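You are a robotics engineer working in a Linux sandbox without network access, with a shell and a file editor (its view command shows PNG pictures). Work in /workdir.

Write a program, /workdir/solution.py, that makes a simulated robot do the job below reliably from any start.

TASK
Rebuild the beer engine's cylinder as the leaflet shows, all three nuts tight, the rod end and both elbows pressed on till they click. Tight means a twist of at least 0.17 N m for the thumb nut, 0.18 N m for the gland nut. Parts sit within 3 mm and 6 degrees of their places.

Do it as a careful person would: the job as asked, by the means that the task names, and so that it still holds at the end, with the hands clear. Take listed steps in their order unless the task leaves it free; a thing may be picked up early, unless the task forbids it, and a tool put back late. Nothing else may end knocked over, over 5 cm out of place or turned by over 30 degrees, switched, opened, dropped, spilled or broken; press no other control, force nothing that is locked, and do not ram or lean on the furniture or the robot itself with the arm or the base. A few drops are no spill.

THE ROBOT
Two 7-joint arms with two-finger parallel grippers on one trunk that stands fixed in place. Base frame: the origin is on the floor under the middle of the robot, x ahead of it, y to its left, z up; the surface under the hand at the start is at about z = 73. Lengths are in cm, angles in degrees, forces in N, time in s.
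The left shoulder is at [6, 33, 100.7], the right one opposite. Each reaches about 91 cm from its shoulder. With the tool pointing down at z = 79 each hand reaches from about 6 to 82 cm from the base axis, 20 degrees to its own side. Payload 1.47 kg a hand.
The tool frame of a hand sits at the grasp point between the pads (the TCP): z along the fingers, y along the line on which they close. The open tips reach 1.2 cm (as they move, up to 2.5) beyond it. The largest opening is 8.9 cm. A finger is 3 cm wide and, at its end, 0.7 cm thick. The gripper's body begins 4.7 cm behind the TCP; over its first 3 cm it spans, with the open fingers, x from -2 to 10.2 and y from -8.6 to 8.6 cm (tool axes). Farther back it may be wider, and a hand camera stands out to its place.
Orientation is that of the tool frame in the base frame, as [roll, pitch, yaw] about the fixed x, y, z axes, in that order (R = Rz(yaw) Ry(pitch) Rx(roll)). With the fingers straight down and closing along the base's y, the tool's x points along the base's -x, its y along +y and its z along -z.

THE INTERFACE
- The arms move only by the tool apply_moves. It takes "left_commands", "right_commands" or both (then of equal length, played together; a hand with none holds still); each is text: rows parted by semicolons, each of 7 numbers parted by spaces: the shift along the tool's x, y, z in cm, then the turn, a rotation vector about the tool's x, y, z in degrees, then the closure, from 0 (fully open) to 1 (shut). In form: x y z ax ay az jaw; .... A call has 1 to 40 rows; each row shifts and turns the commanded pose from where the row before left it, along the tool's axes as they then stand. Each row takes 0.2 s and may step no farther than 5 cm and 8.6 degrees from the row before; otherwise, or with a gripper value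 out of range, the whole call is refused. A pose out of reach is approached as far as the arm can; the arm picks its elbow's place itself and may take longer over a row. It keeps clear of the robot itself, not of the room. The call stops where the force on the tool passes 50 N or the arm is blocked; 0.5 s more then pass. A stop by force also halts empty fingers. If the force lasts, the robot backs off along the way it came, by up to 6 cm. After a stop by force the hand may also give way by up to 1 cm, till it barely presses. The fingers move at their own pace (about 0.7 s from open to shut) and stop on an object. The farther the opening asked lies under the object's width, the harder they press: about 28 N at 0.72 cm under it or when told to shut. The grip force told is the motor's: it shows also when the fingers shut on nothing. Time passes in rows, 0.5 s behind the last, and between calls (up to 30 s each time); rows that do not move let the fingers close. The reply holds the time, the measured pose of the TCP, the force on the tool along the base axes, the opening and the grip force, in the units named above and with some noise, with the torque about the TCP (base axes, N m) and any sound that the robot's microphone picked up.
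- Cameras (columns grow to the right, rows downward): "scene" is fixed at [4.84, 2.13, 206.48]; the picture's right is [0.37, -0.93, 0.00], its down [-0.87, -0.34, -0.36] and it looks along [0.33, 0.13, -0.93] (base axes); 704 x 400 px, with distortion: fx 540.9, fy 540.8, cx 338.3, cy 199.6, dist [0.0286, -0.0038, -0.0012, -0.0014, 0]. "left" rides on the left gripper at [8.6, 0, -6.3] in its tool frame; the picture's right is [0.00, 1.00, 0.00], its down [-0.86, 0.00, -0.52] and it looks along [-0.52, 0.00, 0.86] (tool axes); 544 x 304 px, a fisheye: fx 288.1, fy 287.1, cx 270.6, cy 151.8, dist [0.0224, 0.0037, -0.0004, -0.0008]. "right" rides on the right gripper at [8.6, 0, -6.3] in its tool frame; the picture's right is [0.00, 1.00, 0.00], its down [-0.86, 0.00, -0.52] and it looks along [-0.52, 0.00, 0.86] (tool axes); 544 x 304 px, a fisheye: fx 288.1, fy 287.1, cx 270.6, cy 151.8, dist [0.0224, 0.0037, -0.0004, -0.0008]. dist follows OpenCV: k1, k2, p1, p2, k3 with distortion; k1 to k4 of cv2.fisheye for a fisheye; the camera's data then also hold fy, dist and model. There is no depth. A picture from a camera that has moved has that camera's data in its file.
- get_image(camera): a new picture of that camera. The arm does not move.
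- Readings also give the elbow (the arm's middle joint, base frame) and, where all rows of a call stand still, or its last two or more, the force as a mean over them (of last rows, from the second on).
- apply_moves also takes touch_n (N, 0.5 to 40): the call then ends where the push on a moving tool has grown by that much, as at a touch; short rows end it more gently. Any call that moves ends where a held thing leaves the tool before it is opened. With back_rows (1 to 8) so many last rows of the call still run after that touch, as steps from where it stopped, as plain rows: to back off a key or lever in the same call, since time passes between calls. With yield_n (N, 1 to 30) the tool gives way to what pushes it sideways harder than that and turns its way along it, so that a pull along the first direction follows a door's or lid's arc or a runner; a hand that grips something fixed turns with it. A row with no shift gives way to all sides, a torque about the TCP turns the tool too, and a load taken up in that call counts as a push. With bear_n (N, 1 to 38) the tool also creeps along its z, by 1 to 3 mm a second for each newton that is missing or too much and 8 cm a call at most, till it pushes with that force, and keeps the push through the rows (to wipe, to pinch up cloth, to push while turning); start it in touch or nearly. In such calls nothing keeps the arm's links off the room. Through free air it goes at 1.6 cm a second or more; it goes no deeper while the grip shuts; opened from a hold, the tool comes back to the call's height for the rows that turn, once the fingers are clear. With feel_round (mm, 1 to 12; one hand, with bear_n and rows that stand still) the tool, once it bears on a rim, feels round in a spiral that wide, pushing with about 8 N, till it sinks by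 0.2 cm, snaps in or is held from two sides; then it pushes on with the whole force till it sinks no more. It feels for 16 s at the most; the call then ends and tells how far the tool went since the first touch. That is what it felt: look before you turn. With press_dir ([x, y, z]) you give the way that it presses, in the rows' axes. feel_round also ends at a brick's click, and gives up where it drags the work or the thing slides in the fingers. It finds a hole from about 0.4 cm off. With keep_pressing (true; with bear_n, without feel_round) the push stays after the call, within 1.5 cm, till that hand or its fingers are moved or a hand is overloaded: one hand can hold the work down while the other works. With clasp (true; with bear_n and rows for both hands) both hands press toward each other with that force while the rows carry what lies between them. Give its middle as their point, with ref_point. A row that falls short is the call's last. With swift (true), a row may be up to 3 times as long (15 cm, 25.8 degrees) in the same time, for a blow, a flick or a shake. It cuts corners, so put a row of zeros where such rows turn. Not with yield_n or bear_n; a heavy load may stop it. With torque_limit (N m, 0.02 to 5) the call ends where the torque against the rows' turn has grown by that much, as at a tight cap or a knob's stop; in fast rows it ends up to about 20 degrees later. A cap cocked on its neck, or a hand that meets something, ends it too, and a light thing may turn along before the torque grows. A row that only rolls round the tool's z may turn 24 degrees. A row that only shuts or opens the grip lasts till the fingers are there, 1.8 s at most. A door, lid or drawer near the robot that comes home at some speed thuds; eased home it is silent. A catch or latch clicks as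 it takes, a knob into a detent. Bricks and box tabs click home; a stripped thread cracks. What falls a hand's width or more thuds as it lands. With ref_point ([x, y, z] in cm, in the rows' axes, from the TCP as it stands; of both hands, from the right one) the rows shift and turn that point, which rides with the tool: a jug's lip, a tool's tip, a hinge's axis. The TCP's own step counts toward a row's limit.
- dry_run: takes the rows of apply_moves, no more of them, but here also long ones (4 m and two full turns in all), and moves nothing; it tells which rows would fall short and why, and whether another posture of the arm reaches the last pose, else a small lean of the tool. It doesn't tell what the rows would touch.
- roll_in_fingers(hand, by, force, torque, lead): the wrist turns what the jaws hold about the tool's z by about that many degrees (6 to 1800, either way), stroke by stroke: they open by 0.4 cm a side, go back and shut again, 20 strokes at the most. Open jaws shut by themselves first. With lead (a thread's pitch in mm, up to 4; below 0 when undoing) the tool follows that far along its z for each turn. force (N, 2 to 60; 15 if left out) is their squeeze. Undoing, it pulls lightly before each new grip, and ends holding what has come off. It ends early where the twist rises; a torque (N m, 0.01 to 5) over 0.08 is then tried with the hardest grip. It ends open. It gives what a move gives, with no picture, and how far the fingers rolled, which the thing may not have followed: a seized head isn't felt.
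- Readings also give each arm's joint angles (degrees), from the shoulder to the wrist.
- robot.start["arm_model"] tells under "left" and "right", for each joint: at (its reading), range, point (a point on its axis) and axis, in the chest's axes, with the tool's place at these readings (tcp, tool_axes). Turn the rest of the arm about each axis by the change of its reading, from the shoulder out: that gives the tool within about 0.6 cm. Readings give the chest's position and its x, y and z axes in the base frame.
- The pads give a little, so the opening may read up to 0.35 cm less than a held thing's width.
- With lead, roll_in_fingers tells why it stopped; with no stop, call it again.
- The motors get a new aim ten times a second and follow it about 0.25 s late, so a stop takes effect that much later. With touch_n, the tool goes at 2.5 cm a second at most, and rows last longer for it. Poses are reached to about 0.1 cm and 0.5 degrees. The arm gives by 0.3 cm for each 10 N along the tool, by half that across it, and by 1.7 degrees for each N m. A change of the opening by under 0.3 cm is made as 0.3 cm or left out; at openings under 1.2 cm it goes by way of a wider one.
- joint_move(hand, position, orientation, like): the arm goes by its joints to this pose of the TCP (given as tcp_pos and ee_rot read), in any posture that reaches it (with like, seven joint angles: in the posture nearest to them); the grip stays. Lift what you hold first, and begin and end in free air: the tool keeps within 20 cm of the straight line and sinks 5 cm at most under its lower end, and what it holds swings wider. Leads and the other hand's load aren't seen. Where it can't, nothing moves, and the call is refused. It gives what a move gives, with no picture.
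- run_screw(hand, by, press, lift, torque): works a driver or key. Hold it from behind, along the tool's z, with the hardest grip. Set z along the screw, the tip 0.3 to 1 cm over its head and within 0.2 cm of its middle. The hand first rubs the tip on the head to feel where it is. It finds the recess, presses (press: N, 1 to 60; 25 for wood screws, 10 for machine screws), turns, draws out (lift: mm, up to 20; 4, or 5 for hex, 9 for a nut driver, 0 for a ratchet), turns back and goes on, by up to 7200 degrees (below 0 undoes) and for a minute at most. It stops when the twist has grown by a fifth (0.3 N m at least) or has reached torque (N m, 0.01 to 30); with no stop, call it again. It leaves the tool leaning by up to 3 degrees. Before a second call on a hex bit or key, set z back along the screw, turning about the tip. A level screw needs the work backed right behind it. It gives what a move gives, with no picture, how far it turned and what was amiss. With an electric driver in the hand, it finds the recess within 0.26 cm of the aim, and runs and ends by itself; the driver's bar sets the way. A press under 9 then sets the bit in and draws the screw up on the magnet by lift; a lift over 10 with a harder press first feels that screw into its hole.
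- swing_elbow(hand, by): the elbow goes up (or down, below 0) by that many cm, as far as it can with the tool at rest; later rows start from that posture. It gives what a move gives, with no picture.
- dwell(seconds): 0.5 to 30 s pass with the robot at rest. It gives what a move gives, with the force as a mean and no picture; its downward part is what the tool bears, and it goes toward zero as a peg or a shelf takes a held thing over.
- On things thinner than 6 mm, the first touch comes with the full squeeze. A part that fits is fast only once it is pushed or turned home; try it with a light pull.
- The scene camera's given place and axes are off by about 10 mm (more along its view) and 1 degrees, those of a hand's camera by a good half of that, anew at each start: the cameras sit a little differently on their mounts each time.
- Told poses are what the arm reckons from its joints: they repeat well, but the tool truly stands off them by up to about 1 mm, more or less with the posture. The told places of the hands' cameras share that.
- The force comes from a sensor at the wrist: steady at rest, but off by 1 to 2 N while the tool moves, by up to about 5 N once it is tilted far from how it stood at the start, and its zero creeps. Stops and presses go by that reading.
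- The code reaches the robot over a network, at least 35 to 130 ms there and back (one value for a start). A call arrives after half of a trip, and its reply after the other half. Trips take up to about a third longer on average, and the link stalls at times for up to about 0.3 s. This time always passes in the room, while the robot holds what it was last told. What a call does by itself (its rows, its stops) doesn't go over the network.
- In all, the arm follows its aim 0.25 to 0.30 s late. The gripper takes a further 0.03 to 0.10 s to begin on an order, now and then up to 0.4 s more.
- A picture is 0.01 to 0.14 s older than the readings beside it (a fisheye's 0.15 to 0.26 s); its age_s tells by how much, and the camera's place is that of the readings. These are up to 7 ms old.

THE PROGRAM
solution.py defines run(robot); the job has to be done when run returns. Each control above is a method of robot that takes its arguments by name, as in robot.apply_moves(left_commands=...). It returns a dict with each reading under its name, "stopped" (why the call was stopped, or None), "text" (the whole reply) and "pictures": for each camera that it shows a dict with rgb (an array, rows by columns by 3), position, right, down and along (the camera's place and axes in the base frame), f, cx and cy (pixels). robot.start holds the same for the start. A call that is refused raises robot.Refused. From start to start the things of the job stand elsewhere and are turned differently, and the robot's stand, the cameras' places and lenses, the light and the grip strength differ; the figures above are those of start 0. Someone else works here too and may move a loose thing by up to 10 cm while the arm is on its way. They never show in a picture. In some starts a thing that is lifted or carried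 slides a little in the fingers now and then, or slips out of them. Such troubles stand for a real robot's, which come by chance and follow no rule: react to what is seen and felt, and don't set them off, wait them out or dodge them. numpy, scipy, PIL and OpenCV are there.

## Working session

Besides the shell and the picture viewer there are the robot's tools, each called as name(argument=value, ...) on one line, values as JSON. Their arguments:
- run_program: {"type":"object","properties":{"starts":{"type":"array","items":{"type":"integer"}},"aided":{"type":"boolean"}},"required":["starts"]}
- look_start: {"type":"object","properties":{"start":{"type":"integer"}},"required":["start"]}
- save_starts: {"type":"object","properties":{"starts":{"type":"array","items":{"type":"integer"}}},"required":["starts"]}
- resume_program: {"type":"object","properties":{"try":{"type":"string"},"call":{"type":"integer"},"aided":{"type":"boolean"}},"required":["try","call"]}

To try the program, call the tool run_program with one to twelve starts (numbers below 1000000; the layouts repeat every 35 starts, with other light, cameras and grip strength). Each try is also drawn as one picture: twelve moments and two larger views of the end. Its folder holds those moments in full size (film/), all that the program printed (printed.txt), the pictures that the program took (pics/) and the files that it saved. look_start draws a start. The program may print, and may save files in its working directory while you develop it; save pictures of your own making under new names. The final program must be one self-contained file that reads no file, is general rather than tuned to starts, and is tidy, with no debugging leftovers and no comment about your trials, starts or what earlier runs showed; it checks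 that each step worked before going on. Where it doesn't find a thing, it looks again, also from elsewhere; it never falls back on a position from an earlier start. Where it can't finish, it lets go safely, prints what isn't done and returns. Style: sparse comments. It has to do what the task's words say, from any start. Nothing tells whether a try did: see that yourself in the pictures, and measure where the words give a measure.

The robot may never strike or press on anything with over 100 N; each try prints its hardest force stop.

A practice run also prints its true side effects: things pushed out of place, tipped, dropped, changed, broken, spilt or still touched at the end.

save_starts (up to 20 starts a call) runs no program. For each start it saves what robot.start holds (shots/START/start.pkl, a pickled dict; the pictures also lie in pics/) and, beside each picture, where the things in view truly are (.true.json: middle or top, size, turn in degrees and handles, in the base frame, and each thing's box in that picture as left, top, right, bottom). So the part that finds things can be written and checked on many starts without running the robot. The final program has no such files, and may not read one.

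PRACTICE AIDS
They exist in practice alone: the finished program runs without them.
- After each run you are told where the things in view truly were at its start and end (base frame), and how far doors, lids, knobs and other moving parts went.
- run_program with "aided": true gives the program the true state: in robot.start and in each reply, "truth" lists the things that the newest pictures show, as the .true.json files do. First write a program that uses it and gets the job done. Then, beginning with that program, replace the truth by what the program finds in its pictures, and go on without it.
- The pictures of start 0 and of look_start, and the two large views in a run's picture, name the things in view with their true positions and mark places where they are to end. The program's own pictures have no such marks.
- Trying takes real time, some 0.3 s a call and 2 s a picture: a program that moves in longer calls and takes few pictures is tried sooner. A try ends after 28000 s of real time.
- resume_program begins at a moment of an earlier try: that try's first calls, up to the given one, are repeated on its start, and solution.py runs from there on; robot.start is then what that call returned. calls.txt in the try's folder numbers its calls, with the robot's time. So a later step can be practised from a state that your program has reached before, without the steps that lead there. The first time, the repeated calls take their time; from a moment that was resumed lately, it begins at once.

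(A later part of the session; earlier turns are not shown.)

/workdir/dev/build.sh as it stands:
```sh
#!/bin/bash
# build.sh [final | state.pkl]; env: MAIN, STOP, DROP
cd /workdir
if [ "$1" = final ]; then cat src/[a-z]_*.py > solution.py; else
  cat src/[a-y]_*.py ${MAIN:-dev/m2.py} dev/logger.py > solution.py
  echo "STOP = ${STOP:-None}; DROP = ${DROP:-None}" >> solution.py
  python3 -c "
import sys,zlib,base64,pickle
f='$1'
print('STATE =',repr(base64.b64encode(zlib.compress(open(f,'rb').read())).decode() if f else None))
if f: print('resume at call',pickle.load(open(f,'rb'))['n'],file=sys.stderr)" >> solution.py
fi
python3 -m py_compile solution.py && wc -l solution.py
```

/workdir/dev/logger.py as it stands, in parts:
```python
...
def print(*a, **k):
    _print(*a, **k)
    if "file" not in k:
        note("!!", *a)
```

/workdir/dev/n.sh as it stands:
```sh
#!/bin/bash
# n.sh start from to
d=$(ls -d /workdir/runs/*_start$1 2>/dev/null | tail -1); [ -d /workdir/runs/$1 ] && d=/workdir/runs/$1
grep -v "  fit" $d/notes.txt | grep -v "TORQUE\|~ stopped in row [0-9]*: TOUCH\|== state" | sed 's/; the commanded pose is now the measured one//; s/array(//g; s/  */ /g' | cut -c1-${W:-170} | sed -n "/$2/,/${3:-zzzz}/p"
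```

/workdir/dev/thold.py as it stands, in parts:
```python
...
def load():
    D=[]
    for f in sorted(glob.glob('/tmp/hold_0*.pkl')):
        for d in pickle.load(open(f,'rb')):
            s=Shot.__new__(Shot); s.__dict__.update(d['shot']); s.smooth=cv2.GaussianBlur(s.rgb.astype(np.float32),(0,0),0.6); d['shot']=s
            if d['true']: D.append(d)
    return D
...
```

```bash
cd /workdir && bash dev/build.sh && cat dev/dv.py | head -120; cat dev/m2.py; cat dev/logger.py; ls /tmp/vp.pkl; ls runs | tail -20
```

```text
3205 solution.py
import sys,pickle,glob,os,json,time
def _load(files):
    src=''.join(open(f).read() for f in files)
    exec(compile(src,'<src>','exec'),globals())
_load(sorted(glob.glob('/workdir/src/[a-y]_*.py')))
np.set_printoptions(precision=3,suppress=True,linewidth=170)
def old_shot(d,n,mount,hand=None):
    c=pickle.load(open(f'/workdir/{d}/{n}.pkl','rb'))
    if hand is None: hand=min(HANDS,key=lambda h:norm(c[h+'_pose'][0]-c['position']))
    s=Shot(c,mount,frame(*c[hand+'_pose']),c[hand+'_open']); s.raw=c; s.name=n; return s
def draw(sights,x,sc=4,pad=12,box=None,dots=True):
    shot=sights[0].shot
    for s in sights: s.outline(x)
    uv=np.vstack([s.uv for s in sights])
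    if box is None:
        lo=np.maximum(uv.min(0)-pad,0).astype(int); hi=np.minimum(uv.max(0)+pad,shot.size).astype(int)
    else: lo,hi=np.array(box[:2]),np.array(box[2:])
    im=shot.rgb[lo[1]:hi[1],lo[0]:hi[0],::-1]
    if sc>20: sc=sc/max(im.shape[:2])
    im=cv2.resize(im,None,fx=sc,fy=sc,interpolation=cv2.INTER_CUBIC)
    if dots:
      for p in uv: cv2.circle(im,tuple(np.round(((p-lo+.5)*sc-.5)*16).astype(int)),16,(255,0,255),-1,cv2.LINE_AA,4)
    return np.ascontiguousarray(im[::-1,::-1]) if shot.fisheye else im
def tile(ims,width=1900,out='/tmp/m.png',labels=None):
    rows=[[]];w=0
    for i,im in enumerate(ims):
        im=np.ascontiguousarray(im)
        if labels: cv2.putText(im,str(labels[i]),(3,13),0,0.45,(0,0,0),3);cv2.putText(im,str(labels[i]),(3,13),0,0.45,(0,255,255),1)
        if w+im.shape[1]>width and rows[-1]: rows.append([]);w=0
        rows[-1].append(im);w+=im.shape[1]
    R=[]
    for r in rows:
        h=max(i.shape[0] for i in r); R.append(np.hstack([np.pad(i,((0,h-i.shape[0]),(0,2),(0,0))) for i in r]))
    W=max(r.shape[1] for r in R)
    cv2.imwrite(out,np.vstack([np.pad(r,((0,2),(0,W-r.shape[1]),(0,0))) for r in R]))
def measure(items,x0,spread,names,reaches=(5,4,3,2,2,1.5,1.5,1.5)):
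    """items: (shot, solids(x), relative(x)); dimensions are parameters too."""
    class S(Sight):
        def __init__(s,shot,f,rel,clear=False,masked=True): Sight.__init__(s,shot,None,rel,clear=clear,masked=masked); s.f=f
        def outline(s,x):
            s.solids=s.f(x); Sight.outline(s,x); s.x0=x.copy()
            s.eye=inv(s.relative(x))[:3,3]; s.step=max(0.08,3.0*norm(s.eye)/s.shot.focal[0])
            s.allP=np.vstack([q.edges(s.eye,s.step)[0] for q in s.solids])
            from scipy.spatial import cKDTree
            s.idx=cKDTree(s.allP).query(s.P)[1] if len(s.P) else np.zeros(0,int)
        def misses(s,x):
            P=np.vstack([q.edges(s.eye,s.step)[0] for q in s.f(x)])
            if len(P)!=len(s.allP):
                P2=np.vstack([q.edges(s.eye,s.step)[0] for q in s.f(2*s.x0-x)])
                P=2*s.allP-P2 if len(P2)==len(s.allP) else s.allP
            return ((s.shot.lens(carry(s.relative(x),P[s.idx]))-s.target)*s.normal).sum(1)
    ss=[S(*i) for i in items]
    f=Fit(ss,x0,spread,reaches)
    print(' '.join(f'{n}={v:.3f}({e:.3f})' for n,v,e in zip(names,f.x,f.error) if e>0)); print('share',np.round(f.shares,2))
    return f,ss
class Pm:
    def __init__(s,/,**k): s.names=list(k); s.x0=[v[0] for v in k.values()]; s.sp=[v[1] for v in k.values()]
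    def __call__(s,x):
        class O: pass
        o=O(); o.__dict__.update(zip(s.names,x)); return o

if os.path.exists('/tmp/m.png'): os.remove('/tmp/m.png')

def pose_of(r,h): return frame(r[h+'_tcp_pos'],Rotation.from_euler('xyz',r[h+'_ee_rot'],degrees=True).as_matrix())
def rundir(k):
    return sorted(glob.glob(f'/workdir/runs/*_start{k}'))[-1] if isinstance(k,int) else sorted(glob.glob(f'/workdir/runs/{k}*'))[0]
def load_log(k): return sum((pickle.load(open(f,'rb')) for f in sorted(glob.glob(rundir(k)+'/log*.pkl'))),[])
def log_shots(log,mounts=None):
    mounts=mounts or {h:np.zeros(6) for h in HANDS+('scene',)}
    out=[];last=log[0][2]
    for i,(name,kw,r) in enumerate(log):
        if isinstance(r,dict) and 'left_tcp_pos' in r: last=r
        if name=='get_image':
            c=kw['camera']
            s=Shot(r['pictures'][c],mounts[c]) if c=='scene' else Shot(r['pictures'][c],mounts[c],pose_of(last,c),last[c+'_opening'])
            s.cam=c;s.call=i;s.truth=r.get('truth'); out.append(s)
    return out
def survey_data(k):
    f=f'/tmp/sv_{k}.pkl'
    log=pickle.load(open(sorted(glob.glob(f'/workdir/runs/*_start{k}'))[0]+'/log.pkl','rb'))
    if os.path.exists(f):
        mounts,base=pickle.load(open(f,'rb')); shots=log_shots(log,mounts)
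    else:
        shots=log_shots(log); base=pickle.load(open('/tmp/fix.pkl','rb'))[k%35]; base[2,3]=73
        mounts={'scene':np.zeros(6)}
        for h in HANDS:
            m=[s for s in shots if s.cam==h]
            if m: base=calibrate(m,base).pose; mounts[h]=m[0].mount
        pickle.dump((mounts,base),open(f,'wb')); shots=log_shots(log,mounts)
    st=log[0][2]; truth={}
    for r in [st]+[r for n,_,r in log if n=='get_image']:
        tr=r.get('truth') or []
        for t in (tr if isinstance(tr,list) else sum(tr.values(),[])): truth[(t['name'],tuple(t['centre']))]=t
    return [s for s in shots if s.cam!='scene'],base,[t for t in truth.values() if 'stopper' not in t['name']],[s for s in shots if s.cam=='scene']
def show_fits(k,lo=0,hi=10**9,sc=380,tags=None,plain=False):
    log=load_log(k); b,fits=pickle.load(open(rundir(k)+'/fits.pkl','rb')); ims=[];labs=[]
    for n,tag,call,uv,share in fits:
        if not lo<=n<=hi or (tags and tag not in tags) or call<=b: continue
        r=log[call-b][2]; rgb=list(r['pictures'].values())[0]['rgb']
        l=np.maximum(uv.min(0)-25,0).astype(int); h=np.minimum(uv.max(0)+25,(544,304)).astype(int)
        im=(255*(rgb[l[1]:h[1],l[0]:h[0],::-1]/255.)**0.75).astype(np.uint8); f=sc/max(im.shape[:2])
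        im=cv2.resize(im,None,fx=f,fy=f,interpolation=cv2.INTER_CUBIC)
        if not plain:
          for p in uv: cv2.circle(im,tuple(np.round(((p-l+.5)*f-.5)*16).astype(int)),14,(255,0,255),-1,cv2.LINE_AA,4)
        ims.append(im[::-1,::-1]); labs.append(f'{call} {tag} {share:.2f}')
    tile(ims,labels=labs)
def show_pics(k,calls=None,lo=0,hi=10**9,f=0.85):
    log=load_log(k); b,_=pickle.load(open(rundir(k)+'/fits.pkl','rb')); ims=[];labs=[]
    for i,(n,kw,r) in enumerate(log):
        if n=='get_image' and (i+b in calls if calls else lo<=i+b<=hi):
            im=(255*(list(r['pictures'].values())[0]['rgb'][...,::-1]/255.)**0.75).astype(np.uint8)
            im=cv2.resize(im,None,fx=f,fy=f,interpolation=cv2.INTER_CUBIC)
            ims.append(im if kw['camera']=='scene' else im[::-1,::-1]); labs.append(i+b)
    tile(ims,labels=labs)
def truths(k,name,lo=0,hi=10**9):
    log=load_log(k); b,_=pickle.load(open(rundir(k)+'/fits.pkl','rb')); last=None
    for i,(n,kw,r) in enumerate(log):
        if isinstance(r,dict) and lo<=i+b<=hi:
            t=[(t['centre'],t['yaw'],t['tilt']) for t in r.get('truth') or [] if t['name'].endswith(name)]
            if t and t!=last: print(i+b,n,t); last=t


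def run(robot):
    cell = Job(robot)
    cell.done = 0
    if STATE:
        load_state(cell, STATE)
    for name, step in cell.steps()[cell.done:STOP]:
        note("#", step.__name__)
        if not cell.do(name, step):
            print("NOT DONE", step.__name__)
            break
        cell.done += 1
        save_state(cell, "%02d" % cell.done)
    else:
        print("all done")
    cell.withdraw()


class Logged:
    def __init__(self, robot):
        self._r, self.start, self.Refused, self.log = robot, robot.start, robot.Refused, [("start", {}, robot.start)]

    def __getattr__(self, name):
        def call(**k):
            try:
                r = getattr(self._r, name)(**k)
            except self.Refused as e:
                self.log.append((name, k, str(e)))
                raise
            if r.get("time", 0) - self.start["time"] > 3800:
                raise SystemError("dev time cap")
            keep = dict(r)
            if name != "get_image":
                keep.pop("pictures", None)
            self.log.append((name, k, keep))
            if r.get("truth"):
                DEV["last"] = r["truth"]
            odd = [l for l in r["text"].split("\n") if not l.startswith(("left_", "right_", "time", "chest", "left joints", "right joints", "stops so far")) and l.strip()]
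            if name != "get_image" and odd:
                note("  ~", " | ".join(odd).replace("the force on the tool changed by as much as was asked; the commanded pose now lies on the row's line, as far along as the tool got", "TOUCH").replace("the torque grew by the amount asked; the commanded pose is now the measured one", "TORQUE").replace(" (left hand)", "").replace(" (right hand)", "").replace("apply_moves ", "")[:300])
            return r
        return call


DEV = {"truth": {}, "fits": [], "notes": [], "base": 0}
VERBOSE = True


def note(*a):
    import io
    f = io.StringIO()
    print(f"[{DEV['base'] + len(DEV['robot'].log) - 1}]", *a, file=f)
    open("notes.txt", "a").write(f.getvalue())


def _wrap(cls, name, after):
    old = getattr(cls, name)

    def new(self, *a, **k):
        r = old(self, *a, **k)
        after(self, r, *a, **k)
        return r
    setattr(cls, name, new)


_Fit_init = Fit.__init__


def _fit_init(self, sights, *a, **k):
    _Fit_init(self, sights, *a, **k)
    import sys
    f = sys._getframe(1)
    names = []
    while f and len(names) < 6:
        names.append(f.f_code.co_name)
        f = f.f_back
    if not {"sighting", "calibrate", "spot_bottom_end", "survey", "tumbled_fit", "rod_tip"} & set(names) and not (names[0] == "fitted" and np.any(a[0])):
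        tag = [n for n in names if n not in ("free_fit", "judged_fit", "fitted", "tried", "level_fit", "new", "<genexpr>", "<listcomp>")][0]
        for s in sights:
            if len(s.P):
                DEV["fits"].append((DEV["base"] + len(DEV["robot"].log) - 1, tag, getattr(s.shot, "call", 0),
                                    s.shot.lens(carry(s.relative(self.x), s.P)).astype(np.float32), self.share))
        note("  fit", tag, self.x.round(2), "n", self.count, "share %.2f" % self.share)


Fit.__init__ = _fit_init
_wrap(Hand, "shoot", lambda self, r: setattr(r, "call", DEV["base"] + len(DEV["robot"].log) - 1))


def save_state(cell, tag):
    import pickle
    n = DEV["base"] + len(DEV["robot"].log) - 1
    keep = {k: v for k, v in cell.__dict__.items() if k not in ("robot", "reply")}
    robot, reply = cell.robot, cell.reply
    cell.robot = cell.reply = None
    state = {"n": n, "model": robot.start["arm_model"], "hands": [{k: v for k, v in h.__dict__.items() if k not in ("cell", "chain", "held", "way")} for h in cell.hands],
             "things": [{k: v for k, v in t.__dict__.items() if k not in ("solids", "skin", "core", "middle", "seat", "faint")} for t in cell.things],
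             "workers": [h.name for h in cell.workers], "floor": cell.floor, "top": np.packbits(cell.top), "origin": cell.plan.origin,
             "extra": {k: v for k, v in keep.items() if k in ("done", "clicks")}}
    cell.robot, cell.reply = robot, reply
    pickle.dump(state, open(f"state_{tag}.pkl", "wb"))
    note("== state", tag)


def load_state(cell, blob):
    import pickle, base64, zlib
    state = pickle.loads(zlib.decompress(base64.b64decode(blob)))
    DEV["base"] = state["n"]
    for h, d in zip(cell.hands, state["hands"]):
        h.__dict__.update(d)
        if "aim" not in d: h.aim = h.pose
    for t, d in zip(cell.things, state["things"]):
        t.__dict__.update(d)
    cell.workers = [h for h in cell.hands if h.name in state["workers"]]
    cell.floor = state["floor"]
    cell.plan = Plan(state["origin"], (-36, 34), (-42, 58), 0.2)
    cell.top = np.unpackbits(state["top"])[:cell.plan.P[..., 0].size].reshape(cell.plan.P.shape[:2])
    cell.__dict__.update(state["extra"])


_run = run


def run(robot):
    import pickle, time, traceback
    np.set_printoptions(precision=2, suppress=True, linewidth=170)
    r = DEV["robot"] = Logged(robot)
    if STATE:
        import base64, zlib
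        r.start = dict(r.start, arm_model=pickle.loads(zlib.decompress(base64.b64decode(STATE)))["model"])
        r.log[0] = ("start", {}, r.start)
    DEV["last"] = r.start.get("truth") or []
    DEV["rng"] = np.random.default_rng(int(r.start["pictures"]["scene"]["rgb"].sum()) if "scene" in r.start.get("pictures", {}) else 0)
    t = time.time(); c = time.process_time()
    try:
        _run(r)
    except Exception:
        note(traceback.format_exc()); print(traceback.format_exc().splitlines()[-1])
    finally:
        cuts = [i for i, x in enumerate(r.log) if x[0] == "get_image"][50::50]
        for j, (a, b) in enumerate(zip([0] + cuts, cuts + [None])):
            pickle.dump(r.log[a:b], open("log%02d.pkl" % j, "wb"))
        pickle.dump((DEV["base"], DEV["fits"]), open("fits.pkl", "wb"))
        print("real %.0f cpu %.0f" % (time.time() - t, time.process_time() - c))


def true(name):
    return [(t["centre"], t["foot_top_z"], t["yaw"], t["tilt"], t["size"]) for t in DEV.get("last", []) if t["name"].endswith(name)]


def rel(cell, name, near=None):
    B = inv(cell.base.pose)
    if not true(name): return "unseen"
    t = min(true(name), key=lambda t: norm(np.array(t[0]) - near))
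    p = carry(B, t[0])
    return "(%.1f,%.1f,%.1f-%.1f y%.0f t%.0f)" % (p[0], p[1], t[1][0] - 73, t[1][1] - 73, wrap(t[2] - heading(cell.base.pose[:3, 0])), t[3])


def _hold_error(hand):
    if hand.held is None or not true(hand.held.name): return ""
    c = carry(hand.pose @ hand.grip, hand.held.middle)
    t = min(true(hand.held.name), key=lambda t: norm(np.array(t[0]) - c))
    return f"err {(np.array(t[0]) - c).round(2)} tilt {t[3]:.0f}/{between((hand.pose @ hand.grip)[:3, 2], UP):.0f}"


_wrap(Handler, "next_move", lambda self, m, part, seat: note("no move") if not m else note("move", part.name, m.hand.name, "p%.0f w%.1f s%.1f" % (m.grip.pitch, m.grip.width, m.score), "" if m.seat is seat else f"via {m.end[:3, 3].round(1)}"))
_wrap(Handler, "move_aside", lambda self, m, part, ends=None: note("aside", part.name, m and (m.hand.name, "lean %.0f w%.1f g%.1f c%.1f s%.1f" % (between(m.take[:3, 2], -UP), m.grip.width, m.grip.gap, m.grip.cost, m.score)), rel(self, part.name, part.centre)))
_wrap(Handler, "drag_clear", lambda self, r, part: note("dragged", part.name))
_Trouble_init = Trouble.__init__
Trouble.__init__ = lambda self, *a: (note("trouble", *a), _Trouble_init(self, *a))[1]
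_wrap(Handler, "close_on", lambda self, r, hand, *a: note("close", r, hand.opening, hand.reading("grasp_force"), _hold_error(hand)))
_wrap(Handler, "look_at_hold", lambda self, r, hand, *a: note("hold", _hold_error(hand)))
_wrap(Handler, "lower", lambda self, r, hand, *a: note("lower %.2f" % r, hand.push, _hold_error(hand)))
_wrap(Handler, "feel", lambda self, r, hand, *a: note("feel", hand.pose[:3, 3], hand.push, _hold_error(hand)))
_wrap(Handler, "misfit", lambda self, r, hand, part, *a, **k: note("seated", part.name, rel(self, part.name, part.centre), "saw", None if r is None else (r[:3, 3].round(2), "tilt %.0f yaw %.1f" % (between(r[:3, 2], UP), heading(r[:3, 0]))), "merit %.2f n %d" % DEV["judged"]))
_judged = judged_fit


def judged_fit(*a, **k):
    f = _judged(*a, **k)
    DEV["judged"] = max(DEV.get("judged", (0, 0)), (f.merit, f.count), key=lambda m: m[0] * min(m[1], 40))
    return f


_misfit = Handler.misfit
Handler.misfit = lambda self, *a, **k: (DEV.pop("judged", None), _misfit(self, *a, **k))[1]


_wrap(Handler, "sidestep", lambda self, r, hand, goal: note("sidestep", r, goal[:2, 3], _hold_error(hand)))
_wrap(Handler, "rod_tip", lambda self, r, piston: note("tip", r, rel(self, "piston", piston.centre)))
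_wrap(Winder, "tighten", lambda self, r, most: note("wind", r, "%.0f twist %.2f" % (self.turned, self.twist()), _hold_error(self.hand)))
_wrap(Winder, "strain", lambda self, r, wanted: note("strain %.0f %.2f/%.2f" % (self.turned, r, wanted), rel(self.hand.cell, self.hand.held.name, self.axis[:3, 3])))
_wrap(Winder, "caught", lambda self, r: note("caught", r))
_press = Handler.press


def _traced(self, hand, home, *a, **k):
    n = len(DEV["robot"].log)
    r = _press(self, hand, home, *a, **k)
    rs = [x[2] for x in DEV["robot"].log[n:] if x[0] == "apply_moves"]
    note("press", r, " ".join("%.2f:%.0f" % (x[hand.name + "_tcp_pos"][2] - home, x[hand.name + "_wrist_force"][2] - hand.idle_force[2]) for x in rs), _hold_error(hand))
    return r


Handler.press = _traced
_follow = Hand.follow


def _tfollow(self, poses, *a, **k):
    import sys
    if DROP and self.held and sys._getframe(1).f_code.co_name == "travel" and DEV["rng"].random() < DROP.get(self.held.name, DROP.get("", 0)) and DEV.setdefault("dropped", {}).setdefault(id(self.held), 0) < 1:
        DEV["dropped"][id(self.held)] += 1
        n = DEV["rng"].integers(1, max(2, int(len(poses) * 0.75)))
        note("DROP", self.held.name, "at %.1f" % (poses[n - 1][2, 3] - 73))
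        rows = self.rows(poses[:n + 1], self.aim)
        rows[-1][6] = self.row(opening=self.opening + 1.5)[6]
        self.play(rows + [self.row(opening=self.opening + 1.5)] * 2)
        return self.jaws(self.asked)
    r = _follow(self, poses, *a, **k)
    if k.get("torque_limit") == 0.4:
        note("turned", self.reading("moment"), self.push)
    return r


Hand.follow = _tfollow
_wrap(Cell, "seek", lambda self, r, parts: parts and note("sought", [(p.name, carry(inv(self.base.pose), p.centre).round(1), round(p.tilt), rel(self, p.name, p.centre)) for p in parts], "merit %.2f n %d" % DEV["judged"]))
_print = print


def print(*a, **k):
    _print(*a, **k)
    if "file" not in k:
        note("!!", *a)
/tmp/vp.pkl
043_start2057
043_start2058
043_start2059
043_start2063
043_start2064
044_start2055
045_start2055
046_start2031
046_start2034
046_start2035
046_start2036
046_start2037
046_start2040
046_start2041
046_start2042
046_start2043
046_start2044
046_start2045
046_start2046
047_start2035
```

```bash
cd /workdir && cat src/h_grips.py src/g_cell.py
```

```text
# ---------------------------------------------------------------- ways to hold the parts

class Grip:
    """The tool's pose in a part's frame: the pads close on point, with pad = (x, distance from the tips) on it."""

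    def __init__(self, width, point, yaw=0.0, pitch=0.0, pad=(0.0, 0.0), cost=0.0, play=1.1):
        R = (tool_pose((0, 0, 0), yaw) @ spin(y=pitch))[:3, :3]
        self.pose = frame(point - R @ (pad[0], 0, tip_reach(width) - pad[1]), R)
        self.width, self.gap, self.slack = width, width + play, max(width + 0.6, 1.25)
        self.pitch, self.cost, self.grounded = pitch, cost, False

    def low(self, pose):
        """The height of the fingers' lowest corner when the part has this pose."""
        T = pose @ self.pose
        return carry(T, (0, 0, tip_reach(self.width)))[2] - 1.5 * abs(T[2, 0])


def tip_grip(width, low, pitch, yaw=0.0, cost=0.0):
    """A grip of something low, with the fingers' lowest corner at that height."""
    corner = -np.clip(pitch / 15, -1, 1) * (0.9 if abs(pitch) < 55 else 0.6)
    point = (low + (1.5 - abs(corner)) * math.sin(math.radians(abs(pitch)))) * UP
    return Grip(width, point, yaw, pitch, (corner, 0), cost + abs(pitch) / 45 + 0.15 * (pitch < 0))


def wall_grip(side, pitch):
    """A pinch of a barrel seal's wall, one finger inside it; pitched, only the pads' corners reach down."""
    if pitch == 0:
        return Grip(0.95, np.array([0, 2.46 * side, 0.15]))
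    return Grip(0.56, np.array([0, 2.66 * side, 0.12]), 0, pitch, (-1.45, 0), pitch / 45, 1.2)


def lying_grips(part, pose, cramped=False):
    """Grips across and along a part that rests in this pose; cramped adds narrow, shallow and off-centre ones."""
    balls, found, pose = skin(part.solids, 0.15), [], part.variants(pose)[0]
    lying = abs(pose[2, 2]) < 0.6
    for yaw in (0, 180, 90, 270) if lying or not part.round else (0,):
        level = spin(z=-yaw - heading(pose[:3, 2 * lying])) @ frame(R=pose[:3, :3])
        P, r = carry(level, balls[:, :3]), balls[:, 3]
        sides = [side * P[:, 1] + r for side in (1, -1)]
        faces = [P[reach > reach.max() - 0.06] for reach in sides]
        touch = np.mean([face.mean(0) for face in faces], 0)
        long = max(min(np.ptp(face[:, 0]) for face in faces) / 2 - 0.45, 0)
        width, ground = sides[0].max() + sides[1].max(), max((P[:, 2] - r).min(), touch[2] - 1.1)
        slides = (0.9 + long) * np.array([0, 0.5, -0.5, 1, -1])
        ways = [(0.12, 0, 1.1)] + [(lift, slide, 0.55) for lift in (0.12, 0.4, 0.64) for slide in slides if cramped]
        for pitch, (lift, slide, play) in product(LEANS, ways) if width < 7 else ():
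            slope, sense, height = math.tan(math.radians(abs(pitch))), np.sign(pitch), touch[2] - ground - lift
            aside = min(1.5, height * (1 / slope - slope) / 2)
            if slide:
                aside = np.clip(aside + slide, 0.3 - height * slope - long, min(2.6, (height - 0.25) / slope) + long)
            corner = np.array([touch[0] + sense * aside, (sides[0].max() - sides[1].max()) / 2, ground + lift])
            cost = abs(pitch) / 90 + 0.5 * (yaw % 180 > 0) + 1.5 * (lift - 0.12) + abs(slide) / (2 + 2 * long) + 1.1 - play
            grip = Grip(width, corner, 0, pitch, (-1.5 * sense, 0), cost, play)
            bite = min(np.minimum(1.5 - abs(Q[:, 0]), tip_reach(width) - Q[:, 2]).max()
                       for Q in (carry(inv(grip.pose), face) for face in faces))
            grip.pose, grip.cost = inv(level) @ grip.pose, cost + 3 * max(0.4 - bite, 0)
            grip.pitch = between(grip.pose[:3, 2], -UP)
            own = part.balls(inv(grip.pose))
            if bite > 0.2 and height > 0.1 and (body_depth(own[:, :3], width) - own[:, 3]).min() > 0.1:
                found.append(grip)
    return found


def elbow_grips():
    """Lying, an elbow is held between spout and back, clear of its stem; standing, by the sides of its body."""
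    found = []
    for side in (1, -1):
        up = turn((0, 0, 80 * side))[:, 0]
        for pitch in (55, 62, 70, 78, -25, -32, -40, -48):
            corner = 0.755 * side * np.cross(UP, up) - 0.7 * up + (0.72 + 3 * math.sin(math.radians(abs(pitch)))) * UP
            found.append(Grip(3.29, corner, heading(up) + 180 * (pitch < 0), pitch, (1.5 * np.sign(pitch), 0),
                              0.3 * (pitch < 0) + max(pitch - 62, 0) / 30))
            found[-1].grounded = True
        for pitch in (63, 70):
            found.append(tip_grip(3.29, 1.25, pitch, 101 * side, 1.0))
            found[-1].pose[:3, 3] += turn((0, 0, 11 * side)) @ (-0.755, 0, 0)
    standing = (0, 10, -10, 20, -20, 30, -30, -34, -38, -42, 40, 50, 60, 66, 72, 78)
    return found + [tip_grip(1.78, 1.3, pitch, yaw) for yaw in (0, 180) for pitch in standing]


def limb_grips(part):
    """Pinches of a lying elbow's collar, stem or spout, with the pads' corners."""
    body, spout = part.solids
    found, own = [], skin(part.solids, 0.15)
    for limb, z in ((body, 1.65), (body, 1.3), (body, 0.65), (body, 0.3), (spout, 1.4), (spout, 1.8)):
        pose, width = part.pose @ limb.at, 2 * np.interp(z, *limb.outline.T)
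        for yaw, roll, pitch in product((0, 180), (0, 20, -20), (20, -20, 32, -32, 45, -41, 60)) if abs(pose[2, 2]) < 0.7 else ():
            level = spin(x=roll) @ spin(z=-yaw - heading(pose[:3, 2])) @ frame(R=part.pose[:3, :3])
            corner = carry(level @ limb.at, z * UP) - 0.33 * UP
            grip = Grip(width, corner, 0, pitch, (-1.5 * np.sign(pitch), 0), 1 + abs(roll) / 60, 0.7)
            grip.pose = inv(level) @ grip.pose
            grip.pitch = between(grip.pose[:3, 2], -UP)
            if (finger_depth(carry(inv(grip.pose), own[:, :3]), width) - own[:, 3]).min() > -0.03:
                found.append(grip)
    return found


def rod_end_grips(part):
    lying = [grip for grip in lying_grips(part, rests(part)[0]) if grip.width < 2 and grip.pitch < 90]
    for grip in lying:
        grip.cost = abs(grip.pitch - 50) / 60
    return lying + [tip_grip(1.88, 0.25, pitch) for pitch in PITCHES]


PITCHES = (0, 10, -10, 20, -20, 30, 40, 50)
LEANS = (1, 12, -12, 25, -25, 35, -35, -41, 45, 50, 55, 63)
WAISTS = {"inlet valve": (1.42, 1.8), "piston flap": (3.38, 0.12), "thumb nut": (2.43, 0.6),
          "rod seal": (1.76, 0.4), "gland nut": (3.36, 0.8)}
SQUEEZES = {"piston flap": 0.4, "rod seal": 0.45}


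def grips(part):
    name = part.name
    if name in WAISTS:
        return [tip_grip(*WAISTS[name], pitch) for pitch in PITCHES]
    if name == "barrel seal":
        return [wall_grip(side, pitch) for side in (1, -1) for pitch in (0, 30, 40, 50, 58)]
    if name == "barrel":
        return [Grip(5.38, 9.7 * UP, 0, p, (0, 1.3), abs(p) / 60, 1.6) for p in PITCHES + (-30, -40)]
    if name == "piston":
        return [Grip(1.0, z * UP, 0, p, (0, 2), abs(p) / 60 + (z - 16.8) / 2, 2.5)
                for z in (16.8, 19) for p in PITCHES + (-30, -40, 65)]
    if name == "top end":
        return [tip_grip(2.56, 2.6 - min(abs(pitch), 20) / 40, pitch, yaw, 0.4 * abs(math.sin(math.radians(yaw))))
                for yaw in range(0, 360, 30) for pitch in (0, 15, 30, 45)]
    return rod_end_grips(part) if name == "rod end" else elbow_grips()


class Seat:
    """Where a part goes, in the bottom end's frame.

    catches: heights above the seat at which the part meets an edge that it has to pass.
    release, rise: the heights above the seat at which it is let go and from which it is lowered.
    host: the thing that takes it, if not the bottom end. force: how hard it may be pushed past the last edge.
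    aside: how far the topmost edge stands off the seat's axis. rolls: the turns that the part has to make there.
    """

    def __init__(self, poses, catches=(), release=0.0, rise=None, host=None, force=0, aside=None, rolls=(0,), allows=None):
        self.poses, self.catches, self.release, self.host, self.force = poses, catches, release, host, force
        self.aside, self.rolls, self.allows = aside, rolls, allows or (lambda grip: True)
        self.worth = np.zeros(len(poses))
        self.rise = rise or max([release, *catches]) + 0.7
        self.inside = release + 0.3 if release > 5 else max(min(catches, default=9) - 0.25, min(release + 0.2, 0.4))


class Move:
    """A hand, a grip, the tool's pose for taking a part, and the part's pose on its seat."""

    def __init__(self, score, hand, grip, take, seat, end):
        self.score, self.hand, self.grip, self.take, self.seat, self.end = score, hand, grip, take, seat, end


# ---------------------------------------------------------------- the workplace

def bottom_end_near(shot, pose):
    """The best fit of the bottom end in one shot, within some cm of the pose."""
    best = None
    for x, y in sorted(product((0, -2, 2, -4, 4), repeat=2), key=norm)[:21]:
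        fit = level_fit([shot], BOTTOM_END, shift(x, y) @ pose, (2, 2, 0.5, 3), (12, 10, 8, 6, 4, 3, 2, 1.5))
        best = fit if best is None or fit.share > best.share else best
        if best.share > 0.55 or best.count < 60:
            break
    return best


def calibrate(shots, pose):
    """Fits the mount of a hand's camera together with the bottom end's pose as that hand finds it."""
    def posed(x):
        return nudged(pose, np.r_[x[6:9], 0, 0, x[9]])

    mount = shots[0].mount
    x, told = np.r_[mount, 0, 0, 0, 0], np.zeros(10)
    spread = [0.6, 0.6, 1, 0.6, 0.6, 0.6, 2, 2, 0.04, 3]
    sights = [Sight(s, BOTTOM_END, lambda x, s=s: inv(s.place(x[:6])) @ posed(x)) for s in shots]
    for s in sights:
        alone = bottom_end_near(s.shot, pose)
        s.outline(x)
        s.target = s.shot.pixel(carry(alone.pose, s.P))
        s.weight = np.full(len(s.P), float(alone.share > 0.36 and alone.count > 120))
    x = Fit(sights, x, spread, (6, 4), told, matched=True).x
    sights += [Sight(s, BLOCK, lambda x, s=s: inv(s.place(x[:6])) @ posed(x) @ shift(BLOCK_X)) for s in shots]
    x = Fit(sights, x, spread, (5, 4, 3, 2), told).x
    sights += [Sight(s, FINGER_EDGES, lambda x, s=s: inv(s.place(x[:6])) @ s.tool, clear=True, masked=False)
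               for s in shots]
    fit = Fit(sights, x, spread, (5, 4, 3, 2, 2, 1.5, 1.5), told)
    mount[:] = fit.x[:6]
    for s in shots:
        s.mask_fingers()
    fit.pose = posed(fit.x)
    return fit


class Cell:
    def __init__(self, robot):
        self.robot, self.reply = robot, robot.start
        chest = frame(self.reply["chest position"], np.array(self.reply["chest axes"], float).T)
        self.hands = [Hand(self, name, robot.start["arm_model"][name], chest) for name in HANDS]
        self.workers, self.clicks, self.latest = [], 0, None
        self.chance = np.random.default_rng(0)
        self.floor = BENCH + 24
        self.plan = self.top = None
        self.base, self.block = Thing("bottom end", BOTTOM_END), Thing("block", BLOCK)
        self.leaflet, self.tower = Thing("leaflet", LEAFLET, gap=1.0), Thing("finished cylinder", TOWER)
        self.parts = [Thing(name) for name in LOOKS for _ in range(1 + (name in ("barrel seal", "thumb nut")))]
        self.things = [self.base, self.block, self.leaflet] + self.parts + [self.tower]

    def call(self, name, **arguments):
        reply = getattr(self.robot, name)(**arguments)
        if "left_tcp_pos" in reply:
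            self.reply = reply
        heard = reply["text"].partition("heard:")[2].partition("\n")[0]
        self.clicks += "click" in heard or "snap" in heard
        return reply

    def balls(self, skip=()):
        if self.base.pose is None:
            return np.zeros((0, 4))
        furniture = np.c_[carry(self.base.pose, FURNITURE[:, :3]), FURNITURE[:, 3]]
        return np.vstack([t.balls() for t in self.things if t.pose is not None and t not in skip] + [furniture])

    def from_wall(self, P):
        return np.full(len(P), WALL) if self.base.pose is None else WALL - carry(inv(self.base.pose), P)[:, 0]

    def headroom(self):
        """The height of the TCP that clears the tall parts while they are loose, wherever they stand."""
        return BENCH + max([p.skin[:, 2].max() + 4 for p in self.parts if p.loose and p.pose is not None] + [0])

    def overview(self):
        return Shot(self.call("get_image", camera="scene")["pictures"]["scene"], np.zeros(6))

    def find_bottom_end(self):
        pictures = self.robot.start["pictures"]
        shots = [Shot(pictures["scene"], np.zeros(6))] + [Shot(pictures[h.name], h.mount, h.pose) for h in self.hands]
        for hand, shot in zip(self.hands, shots[1:]):
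            hand.glare = shot.glare
        fit = spot_bottom_end(shots)
        if fit.share < 0.5:
            for hand in self.hands:
                hand.park()
            fit = spot_bottom_end([self.overview()] + [hand.shoot() for hand in self.hands])
        if fit.share < 0.4:
            raise Trouble("the bottom end is not to be seen")
        self.base.pose = frame((*fit.pose[:2, 3], BENCH), fit.pose[:3, :3])

    def look_down(self, hand, target, yaw, pitch=0):
        """A picture of the target from above the tallest things, taken as nearly as asked."""
        yaw = heading(target - hand.chain.shoulder) + hand.side * yaw
        yaws = yaw + np.arange(-45, 46, 15)
        views = hand.viewpoints(target, (30, 33, 36, 40, 44), yaws, np.arange(-10, 51, 10))
        views = [v for v in views if v[1][2, 3] > BENCH + 28]
        views.sort(key=lambda v: v[0][0] / 3 + abs(v[0][1] - yaw) / 12 + abs(v[0][2] - pitch) / 10 - 2 * v[2])
        for _, pose, _ in views[:3]:
            if hand.plan(pose) is not None:
                with suppress(Trouble):
                    hand.travel(pose)
                return [hand.shoot()]
        return []

    def survey(self):
        self.find_bottom_end()
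        self.workers = [h for h in self.hands if apart(frame(h.chain.shoulder), self.base.pose) < 80]
        shots = []
        for hand in self.workers:
            hand.other.park()
            mine = []
            for yaw, pitch in ((45, 0), (90, 20), (135, 0), (180, 20), (225, 10), (270, 20)):
                mine += self.look_down(hand, self.base.pose[:3, 3] + 4 * UP, yaw, pitch)
            for x, y, yaw in ((-14, -18, 180), (10, -18, 90), (10, 28, 90), (-14, 28, 180), (-12, 24, 45), (-12, -16, 45)):
                target = carry(self.base.pose, (x, y, 0))
                if self.nearest(target) is hand:
                    mine += self.look_down(hand, target, yaw, 15)
            fit = len(mine) > 2 and calibrate(mine, self.base.pose)
            if not fit or fit.share < 0.38:
                raise Trouble(f"the {hand.name} hand gets no good view of the bottom end")
            hand.glare = np.mean([s.glare for s in mine])
            hand.base = self.base.pose = fit.pose
            shots += mine
        self.leaflet.pose = spot_leaflet(shots, self.base.pose).pose
        self.block.pose = level_fit(shots, BLOCK, self.base.pose @ shift(BLOCK_X), (0.5, 0.5, 0.02, 1)).pose
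        self.plan = Plan(self.base.pose, (-36, 34), (-42, 58), 0.2)
        self.top = bench_top(shots, self.plan)
        self.identify(self.parts, shots)

    def nearest(self, target):
        return min(self.workers, key=lambda h: max(norm(h.chain.shoulder[:2] - target[:2]), 100 * h.glare))

    def spot(self, part, shots, allowed, fallen):
        """The best sighting of a part. A fallen one may lie on the fixture, whose own edges mislead, though."""
        others = [t for t in self.things if t is not part and t is not self.leaflet]
        fixture = [t for t in others if t.pose is not None and not t.loose]
        fits = []
        for on_fixture in (True, False) if fallen else (False,):
            self.plan.drape(fixture * on_fixture)
            for s in shots:
                s.mask_fingers()
                if part.name != "barrel":
                    s.mask_sheet(self.leaflet.pose, (-21.6, -0.3), (21.6, 30.5))
                for thing in fixture * (fallen and not on_fixture):
                    s.mask_thing(thing)
            found = [sighting(shots, self.plan, allowed, part, others, tumbled, 1 + fallen) for tumbled in {False, fallen}]
            if fallen and part.name == "piston":
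                found.append(propped_piston(shots, self.plan, allowed, part, others))
            if on_fixture and part.name == "barrel seal":
                found.append(propped_seal(shots, self.base.pose, part, others))
            fits += filter(None, found)
        return max(fits, key=lambda f: f.merit, default=None)

    def identify(self, parts, shots, near=None, fallen=False):
        """Finds the parts in the shots; those that do not show are left without a pose."""
        allowed = cv2.dilate(self.top, np.ones((11, 11), np.uint8))
        if near is not None:
            allowed = allowed * (np.linalg.norm(self.plan.P[..., :2] - near[:2], axis=-1) < 18)
        for part in parts:
            part.pose = None
        for part in parts:
            fit = self.spot(part, shots, allowed, fallen)
            part.lost = fit is None or fit.merit < part.faint * (1.1 if near is None else 1.4)
            if not part.lost:
                part.pose = fit.pose
        tall = [p for p in self.parts if p.pose is None and p.name in LONG]
        self.floor = BENCH + (24 if tall else 5 if any(p.pose is None for p in self.parts) else 0)

    def seek(self, parts):
        """Looks for parts round where they were, then all over the bench."""
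        if not parts:
            return
        rounds = [(None, [carry(self.base.pose, (x, y, 0)) for y in (-20, 8, 36) for x in (-14, 12)])]
        if len(parts) == 1 and parts[0].pose is not None:
            last = parts[0].centre
            rounds.insert(0, (last, [last + (x, y, 0) for x, y in product((-4, 4), repeat=2)]))
        shots = []
        for near, targets in rounds:
            self.floor = max(self.floor, BENCH + 24 * any(p.name in LONG for p in parts))
            for target in targets:
                hand, aside = self.nearest(target), self.chance.uniform(-50, 30)
                hand.other.park()
                for yaw in (110, 220):
                    shots += self.look_down(hand, np.r_[target[:2], BENCH], yaw + aside, 15)
            if shots:
                self.identify(parts, shots, near, fallen=True)
                parts = [p for p in parts if p.lost]
            if not parts:
                return
        raise Trouble("not found: " + ", ".join(p.name for p in parts))
```

```bash
cd /workdir && sed -n 120,220p dev/dv.py; python3 -c "
import pickle; print(pickle.load(open('/tmp/vp.pkl','rb')))"; W=150 dev/n.sh 047_start2035 "# valve" "# lower" | grep -v "fit " | head -60
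```

```text
            if t and t!=last: print(i+b,n,t); last=t
def calls(k,lo,hi,h='left'):
    log=load_log(k); b,_=pickle.load(open(rundir(k)+'/fits.pkl','rb'))
    for i,(n,kw,r) in enumerate(log):
        if not lo<=i+b<=hi: continue
        if n=='get_image': print(i+b,'pic',kw['camera']); continue
        if isinstance(r,str): print(i+b,n,'REFUSED',r); continue
        rows=(kw.get(h+'_commands') or '').split(';')
        print(i+b,n[:5],len(rows),{a:(round(v,2) if isinstance(v,float) else v) for a,v in kw.items() if 'commands' not in a} or '',np.round(r[h+'_tcp_pos'],2),np.round(r[h+'_ee_rot'],1),'op',r[h+'_opening'],r[h+'_grasp_force'],'F',r[h+'_wrist_force'],'M',r[h+'_moment'],'STOP' if r.get('stopped') else '')
def run_state(k):
    fs=glob.glob(rundir(k)+'/state_*.pkl') or glob.glob('/workdir/runs/009*/state_survey.pkl')
    return pickle.load(open(fs[0],'rb'))
def run_shots(k,st=None):
    st=st or run_state(k); log=load_log(k); b,_=pickle.load(open(rundir(k)+'/fits.pkl','rb'))
    m={h['name']:h['mount'] for h in st['hands']}; m['scene']=np.zeros(6)
    return {s.call+b:s for s in log_shots(log,m)}, {h['name']:h['base'] for h in st['hands']}

def cell_of(k,tag='00'):
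    d=rundir(k); st=pickle.load(open(f'{d}/state_{tag}.pkl','rb')); log=load_log(k)
    class R: pass
    r=R(); r.start=dict(log[0][2],arm_model=st['model']); c=Job(r)
    for h,x in zip(c.hands,st['hands']): h.__dict__.update(x)
    for t,x in zip(c.things,st['things']): t.__dict__.update(x)
    c.workers=[h for h in c.hands if h.name in st['workers']]; c.floor=st['floor']
    c.plan=Plan(st['origin'],(-36,34),(-42,58),0.2); c.top=np.unpackbits(st['top'])[:c.plan.P[...,0].size].reshape(c.plan.P.shape[:2])
    b,_=pickle.load(open(d+'/fits.pkl','rb'))
    m={h.name:h.mount for h in c.hands}; m['scene']=np.zeros(6)
    c.log={i+b:x for i,x in enumerate(log)}
    return c,{s.call+b:s for s in log_shots(log,m)}
def part_of(c,name,i=0): return [p for p in c.parts if p.name==name][i]
def draw_on(shots,part,pose=None,sc=380):
    T=part.pose if pose is None else pose; ims=[]
    for s in shots:
        try: ims.append(draw([Sight(s,part.solids,lambda x,s=s: inv(s.place())@T,clear=part.name=='barrel')],0,sc,25))
        except Exception as e: pass
    return ims
def cell_no_log(k,tag):
    d=rundir(k); st=pickle.load(open(f'{d}/state_{tag}.pkl','rb')); n=int(d.split('start')[-1])
    class R: pass
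    r=R(); r.start=dict(pickle.load(open(f'/workdir/shots/{n%35}/start.pkl','rb')),arm_model=st['model']); c=Job(r)
    for h,x in zip(c.hands,st['hands']):
        h.__dict__.update(x); put_hand(h,h.aim)
    for t,x in zip(c.things,st['things']): t.__dict__.update(x)
    c.workers=[h for h in c.hands if h.name in st['workers']]; c.floor=st['floor']
    c.plan=Plan(st['origin'],(-36,34),(-42,58),0.2); c.top=np.unpackbits(st['top'])[:c.plan.P[...,0].size].reshape(c.plan.P.shape[:2])
    return c
def put_hand(h,T):
    r=h.cell.reply; h.aim=T; r[h.name+'_tcp_pos']=T[:3,3]; r[h.name+'_ee_rot']=Rotation.from_matrix(T[:3,:3]).as_euler('xyz',degrees=True)
    r[h.name+'_opening']=h.asked; r[h.name+'_joint angles']=h.chain.solve([T])[0][0]
[[ 4.43864217e-01 -4.17501377e-01  7.92891642e-01  8.33707597e+01]
 [-2.04889626e-01 -9.08675750e-01 -3.63770014e-01  2.08141078e+01]
 [ 8.72355889e-01 -9.90779196e-04 -4.88870351e-01  7.49215827e+01]
 [ 0.00000000e+00  0.00000000e+00  0.00000000e+00  1.00000000e+00]]
[50] # valve
[50] move inlet valve left p0 w1.4 s3.7 
[79] sought [('inlet valve', [18.7, 23.3, 1.2]), 120, '(18.7,23.3,-0.7-3.0 y14 t111)')] merit 0.92 n 63
[79] aside inlet valve None (18.7,23.3,-0.7-3.0 y14 t111)
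[79] no move
[79] aside inlet valve None (18.7,23.3,-0.7-3.0 y14 t111)
[79] no move
[79] aside inlet valve None (18.7,23.3,-0.7-3.0 y14 t111)
[79] no move
[79] aside inlet valve None (18.7,23.3,-0.7-3.0 y14 t111)
[79] move inlet valve left p145 w2.3 s9.3 via [-17.4 27.3 1.6]
[79] aside piston ('left', 'lean 0 w1.0 g3.5 c0.0 s6.5') (1.3,31.1,0.0-21.0 y-30 t0)
[79] aside piston ('left', 'lean 0 w1.0 g3.5 c0.0 s6.5') (1.3,31.1,0.0-21.0 y-30 t0)
[87] close True 1.0 28.1 err [ 0.03 0.02 -0. ] tilt 0/0
[89] hold err [ 0.05 -0.01 0.02] tilt 0/0
[92] hold err [ 0.08 -0.04 -0.04] tilt 0/0
[95] lower -0.04 [-0.12 0.14 2.27] err [ 0.07 -0.02 -0.02] tilt 0/0
[97] aside inlet valve None (18.7,23.3,-0.7-3.0 y14 t111)
[97] no move
[97] aside inlet valve None (18.7,23.3,-0.7-3.0 y14 t111)
[97] no move
[97] aside inlet valve None (18.7,23.3,-0.7-3.0 y14 t111)
[97] no move
[97] aside inlet valve None (18.7,23.3,-0.7-3.0 y14 t111)
[97] move inlet valve left p145 w2.3 s9.3 via [-17.4 27.3 1.6]
[97] aside piston ('left', 'lean 0 w1.0 g3.5 c0.0 s6.5') (-9.9,30.0,0.0-21.0 y-30 t0)
[97] aside piston ('left', 'lean 0 w1.0 g3.5 c0.0 s6.5') (-9.9,30.0,0.0-21.0 y-30 t0)
[105] close True 1.0 28.1 err [ 0.09 0.02 -0. ] tilt 0/0
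[107] hold err [ 0.21 -0.02 -0.04] tilt 1/0
[110] hold err [ 0.2 0.01 -0.06] tilt 1/0
[113] lower 0.02 [-0.04 0.32 1.48] err [ 0.14 -0.05 -0.09] tilt 1/0
[115] aside inlet valve None (18.7,23.3,-0.7-3.0 y14 t111)
[115] no move
[115] aside inlet valve None (18.7,23.3,-0.7-3.0 y14 t111)
[115] no move
[115] aside inlet valve None (18.7,23.3,-0.7-3.0 y14 t111)
[115] no move
[115] aside inlet valve None (18.7,23.3,-0.7-3.0 y14 t111)
[115] move inlet valve left p145 w2.3 s9.3 via [-17.4 27.3 1.6]
[115] aside piston ('left', 'lean 0 w1.0 g3.5 c0.0 s6.5') (-10.0,29.9,0.0-21.0 y-30 t0)
[115] aside piston ('left', 'lean 0 w1.0 g3.5 c0.0 s6.5') (-10.0,29.9,0.0-21.0 y-30 t0)
[123] close True 1.0 28.0 err [ 0.04 0.07 -0. ] tilt 0/0
[125] hold err [ 0.03 0.02 -0.04] tilt 0/0
[128] hold err [0.1 0.04 0.02] tilt 0/0
[131] lower -0.07 [0.13 0.29 2.58] err [0.07 0.07 0.01] tilt 0/0
[133] aside inlet valve None (18.7,23.3,-0.7-3.0 y14 t111)
[133] no move
[133] aside inlet valve None (18.7,23.3,-0.7-3.0 y14 t111)
[133] no move
[133] aside inlet valve None (18.7,23.3,-0.7-3.0 y14 t111)
[133] no move
[133] aside inlet valve None (18.7,23.3,-0.7-3.0 y14 t111)
[133] move inlet valve left p145 w2.3 s9.3 via [-17.4 27.3 1.6]
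[133] aside piston ('left', 'lean 0 w1.0 g3.5 c0.0 s6.5') (-10.0,30.0,0.0-21.0 y-30 t0)
[133] aside piston ('left', 'lean 0 w1.0 g3.5 c0.0 s6.5') (-10.0,30.0,0.0-21.0 y-30 t0)
[141] close True 1.0 27.6 err [ 0.08 0.06 -0. ] tilt 0/0
[143] hold err [ 0.05 0.01 -0.02] tilt 0/0
[146] hold err [ 0.05 -0.02 0.04] tilt 0/0
[149] lower -0.07 [-0.34 0.25 3.15] err [0.08 0.01 0.01] tilt 0/0
[151] aside inlet valve None (18.7,23.3,-0.7-3.0 y14 t111)
```

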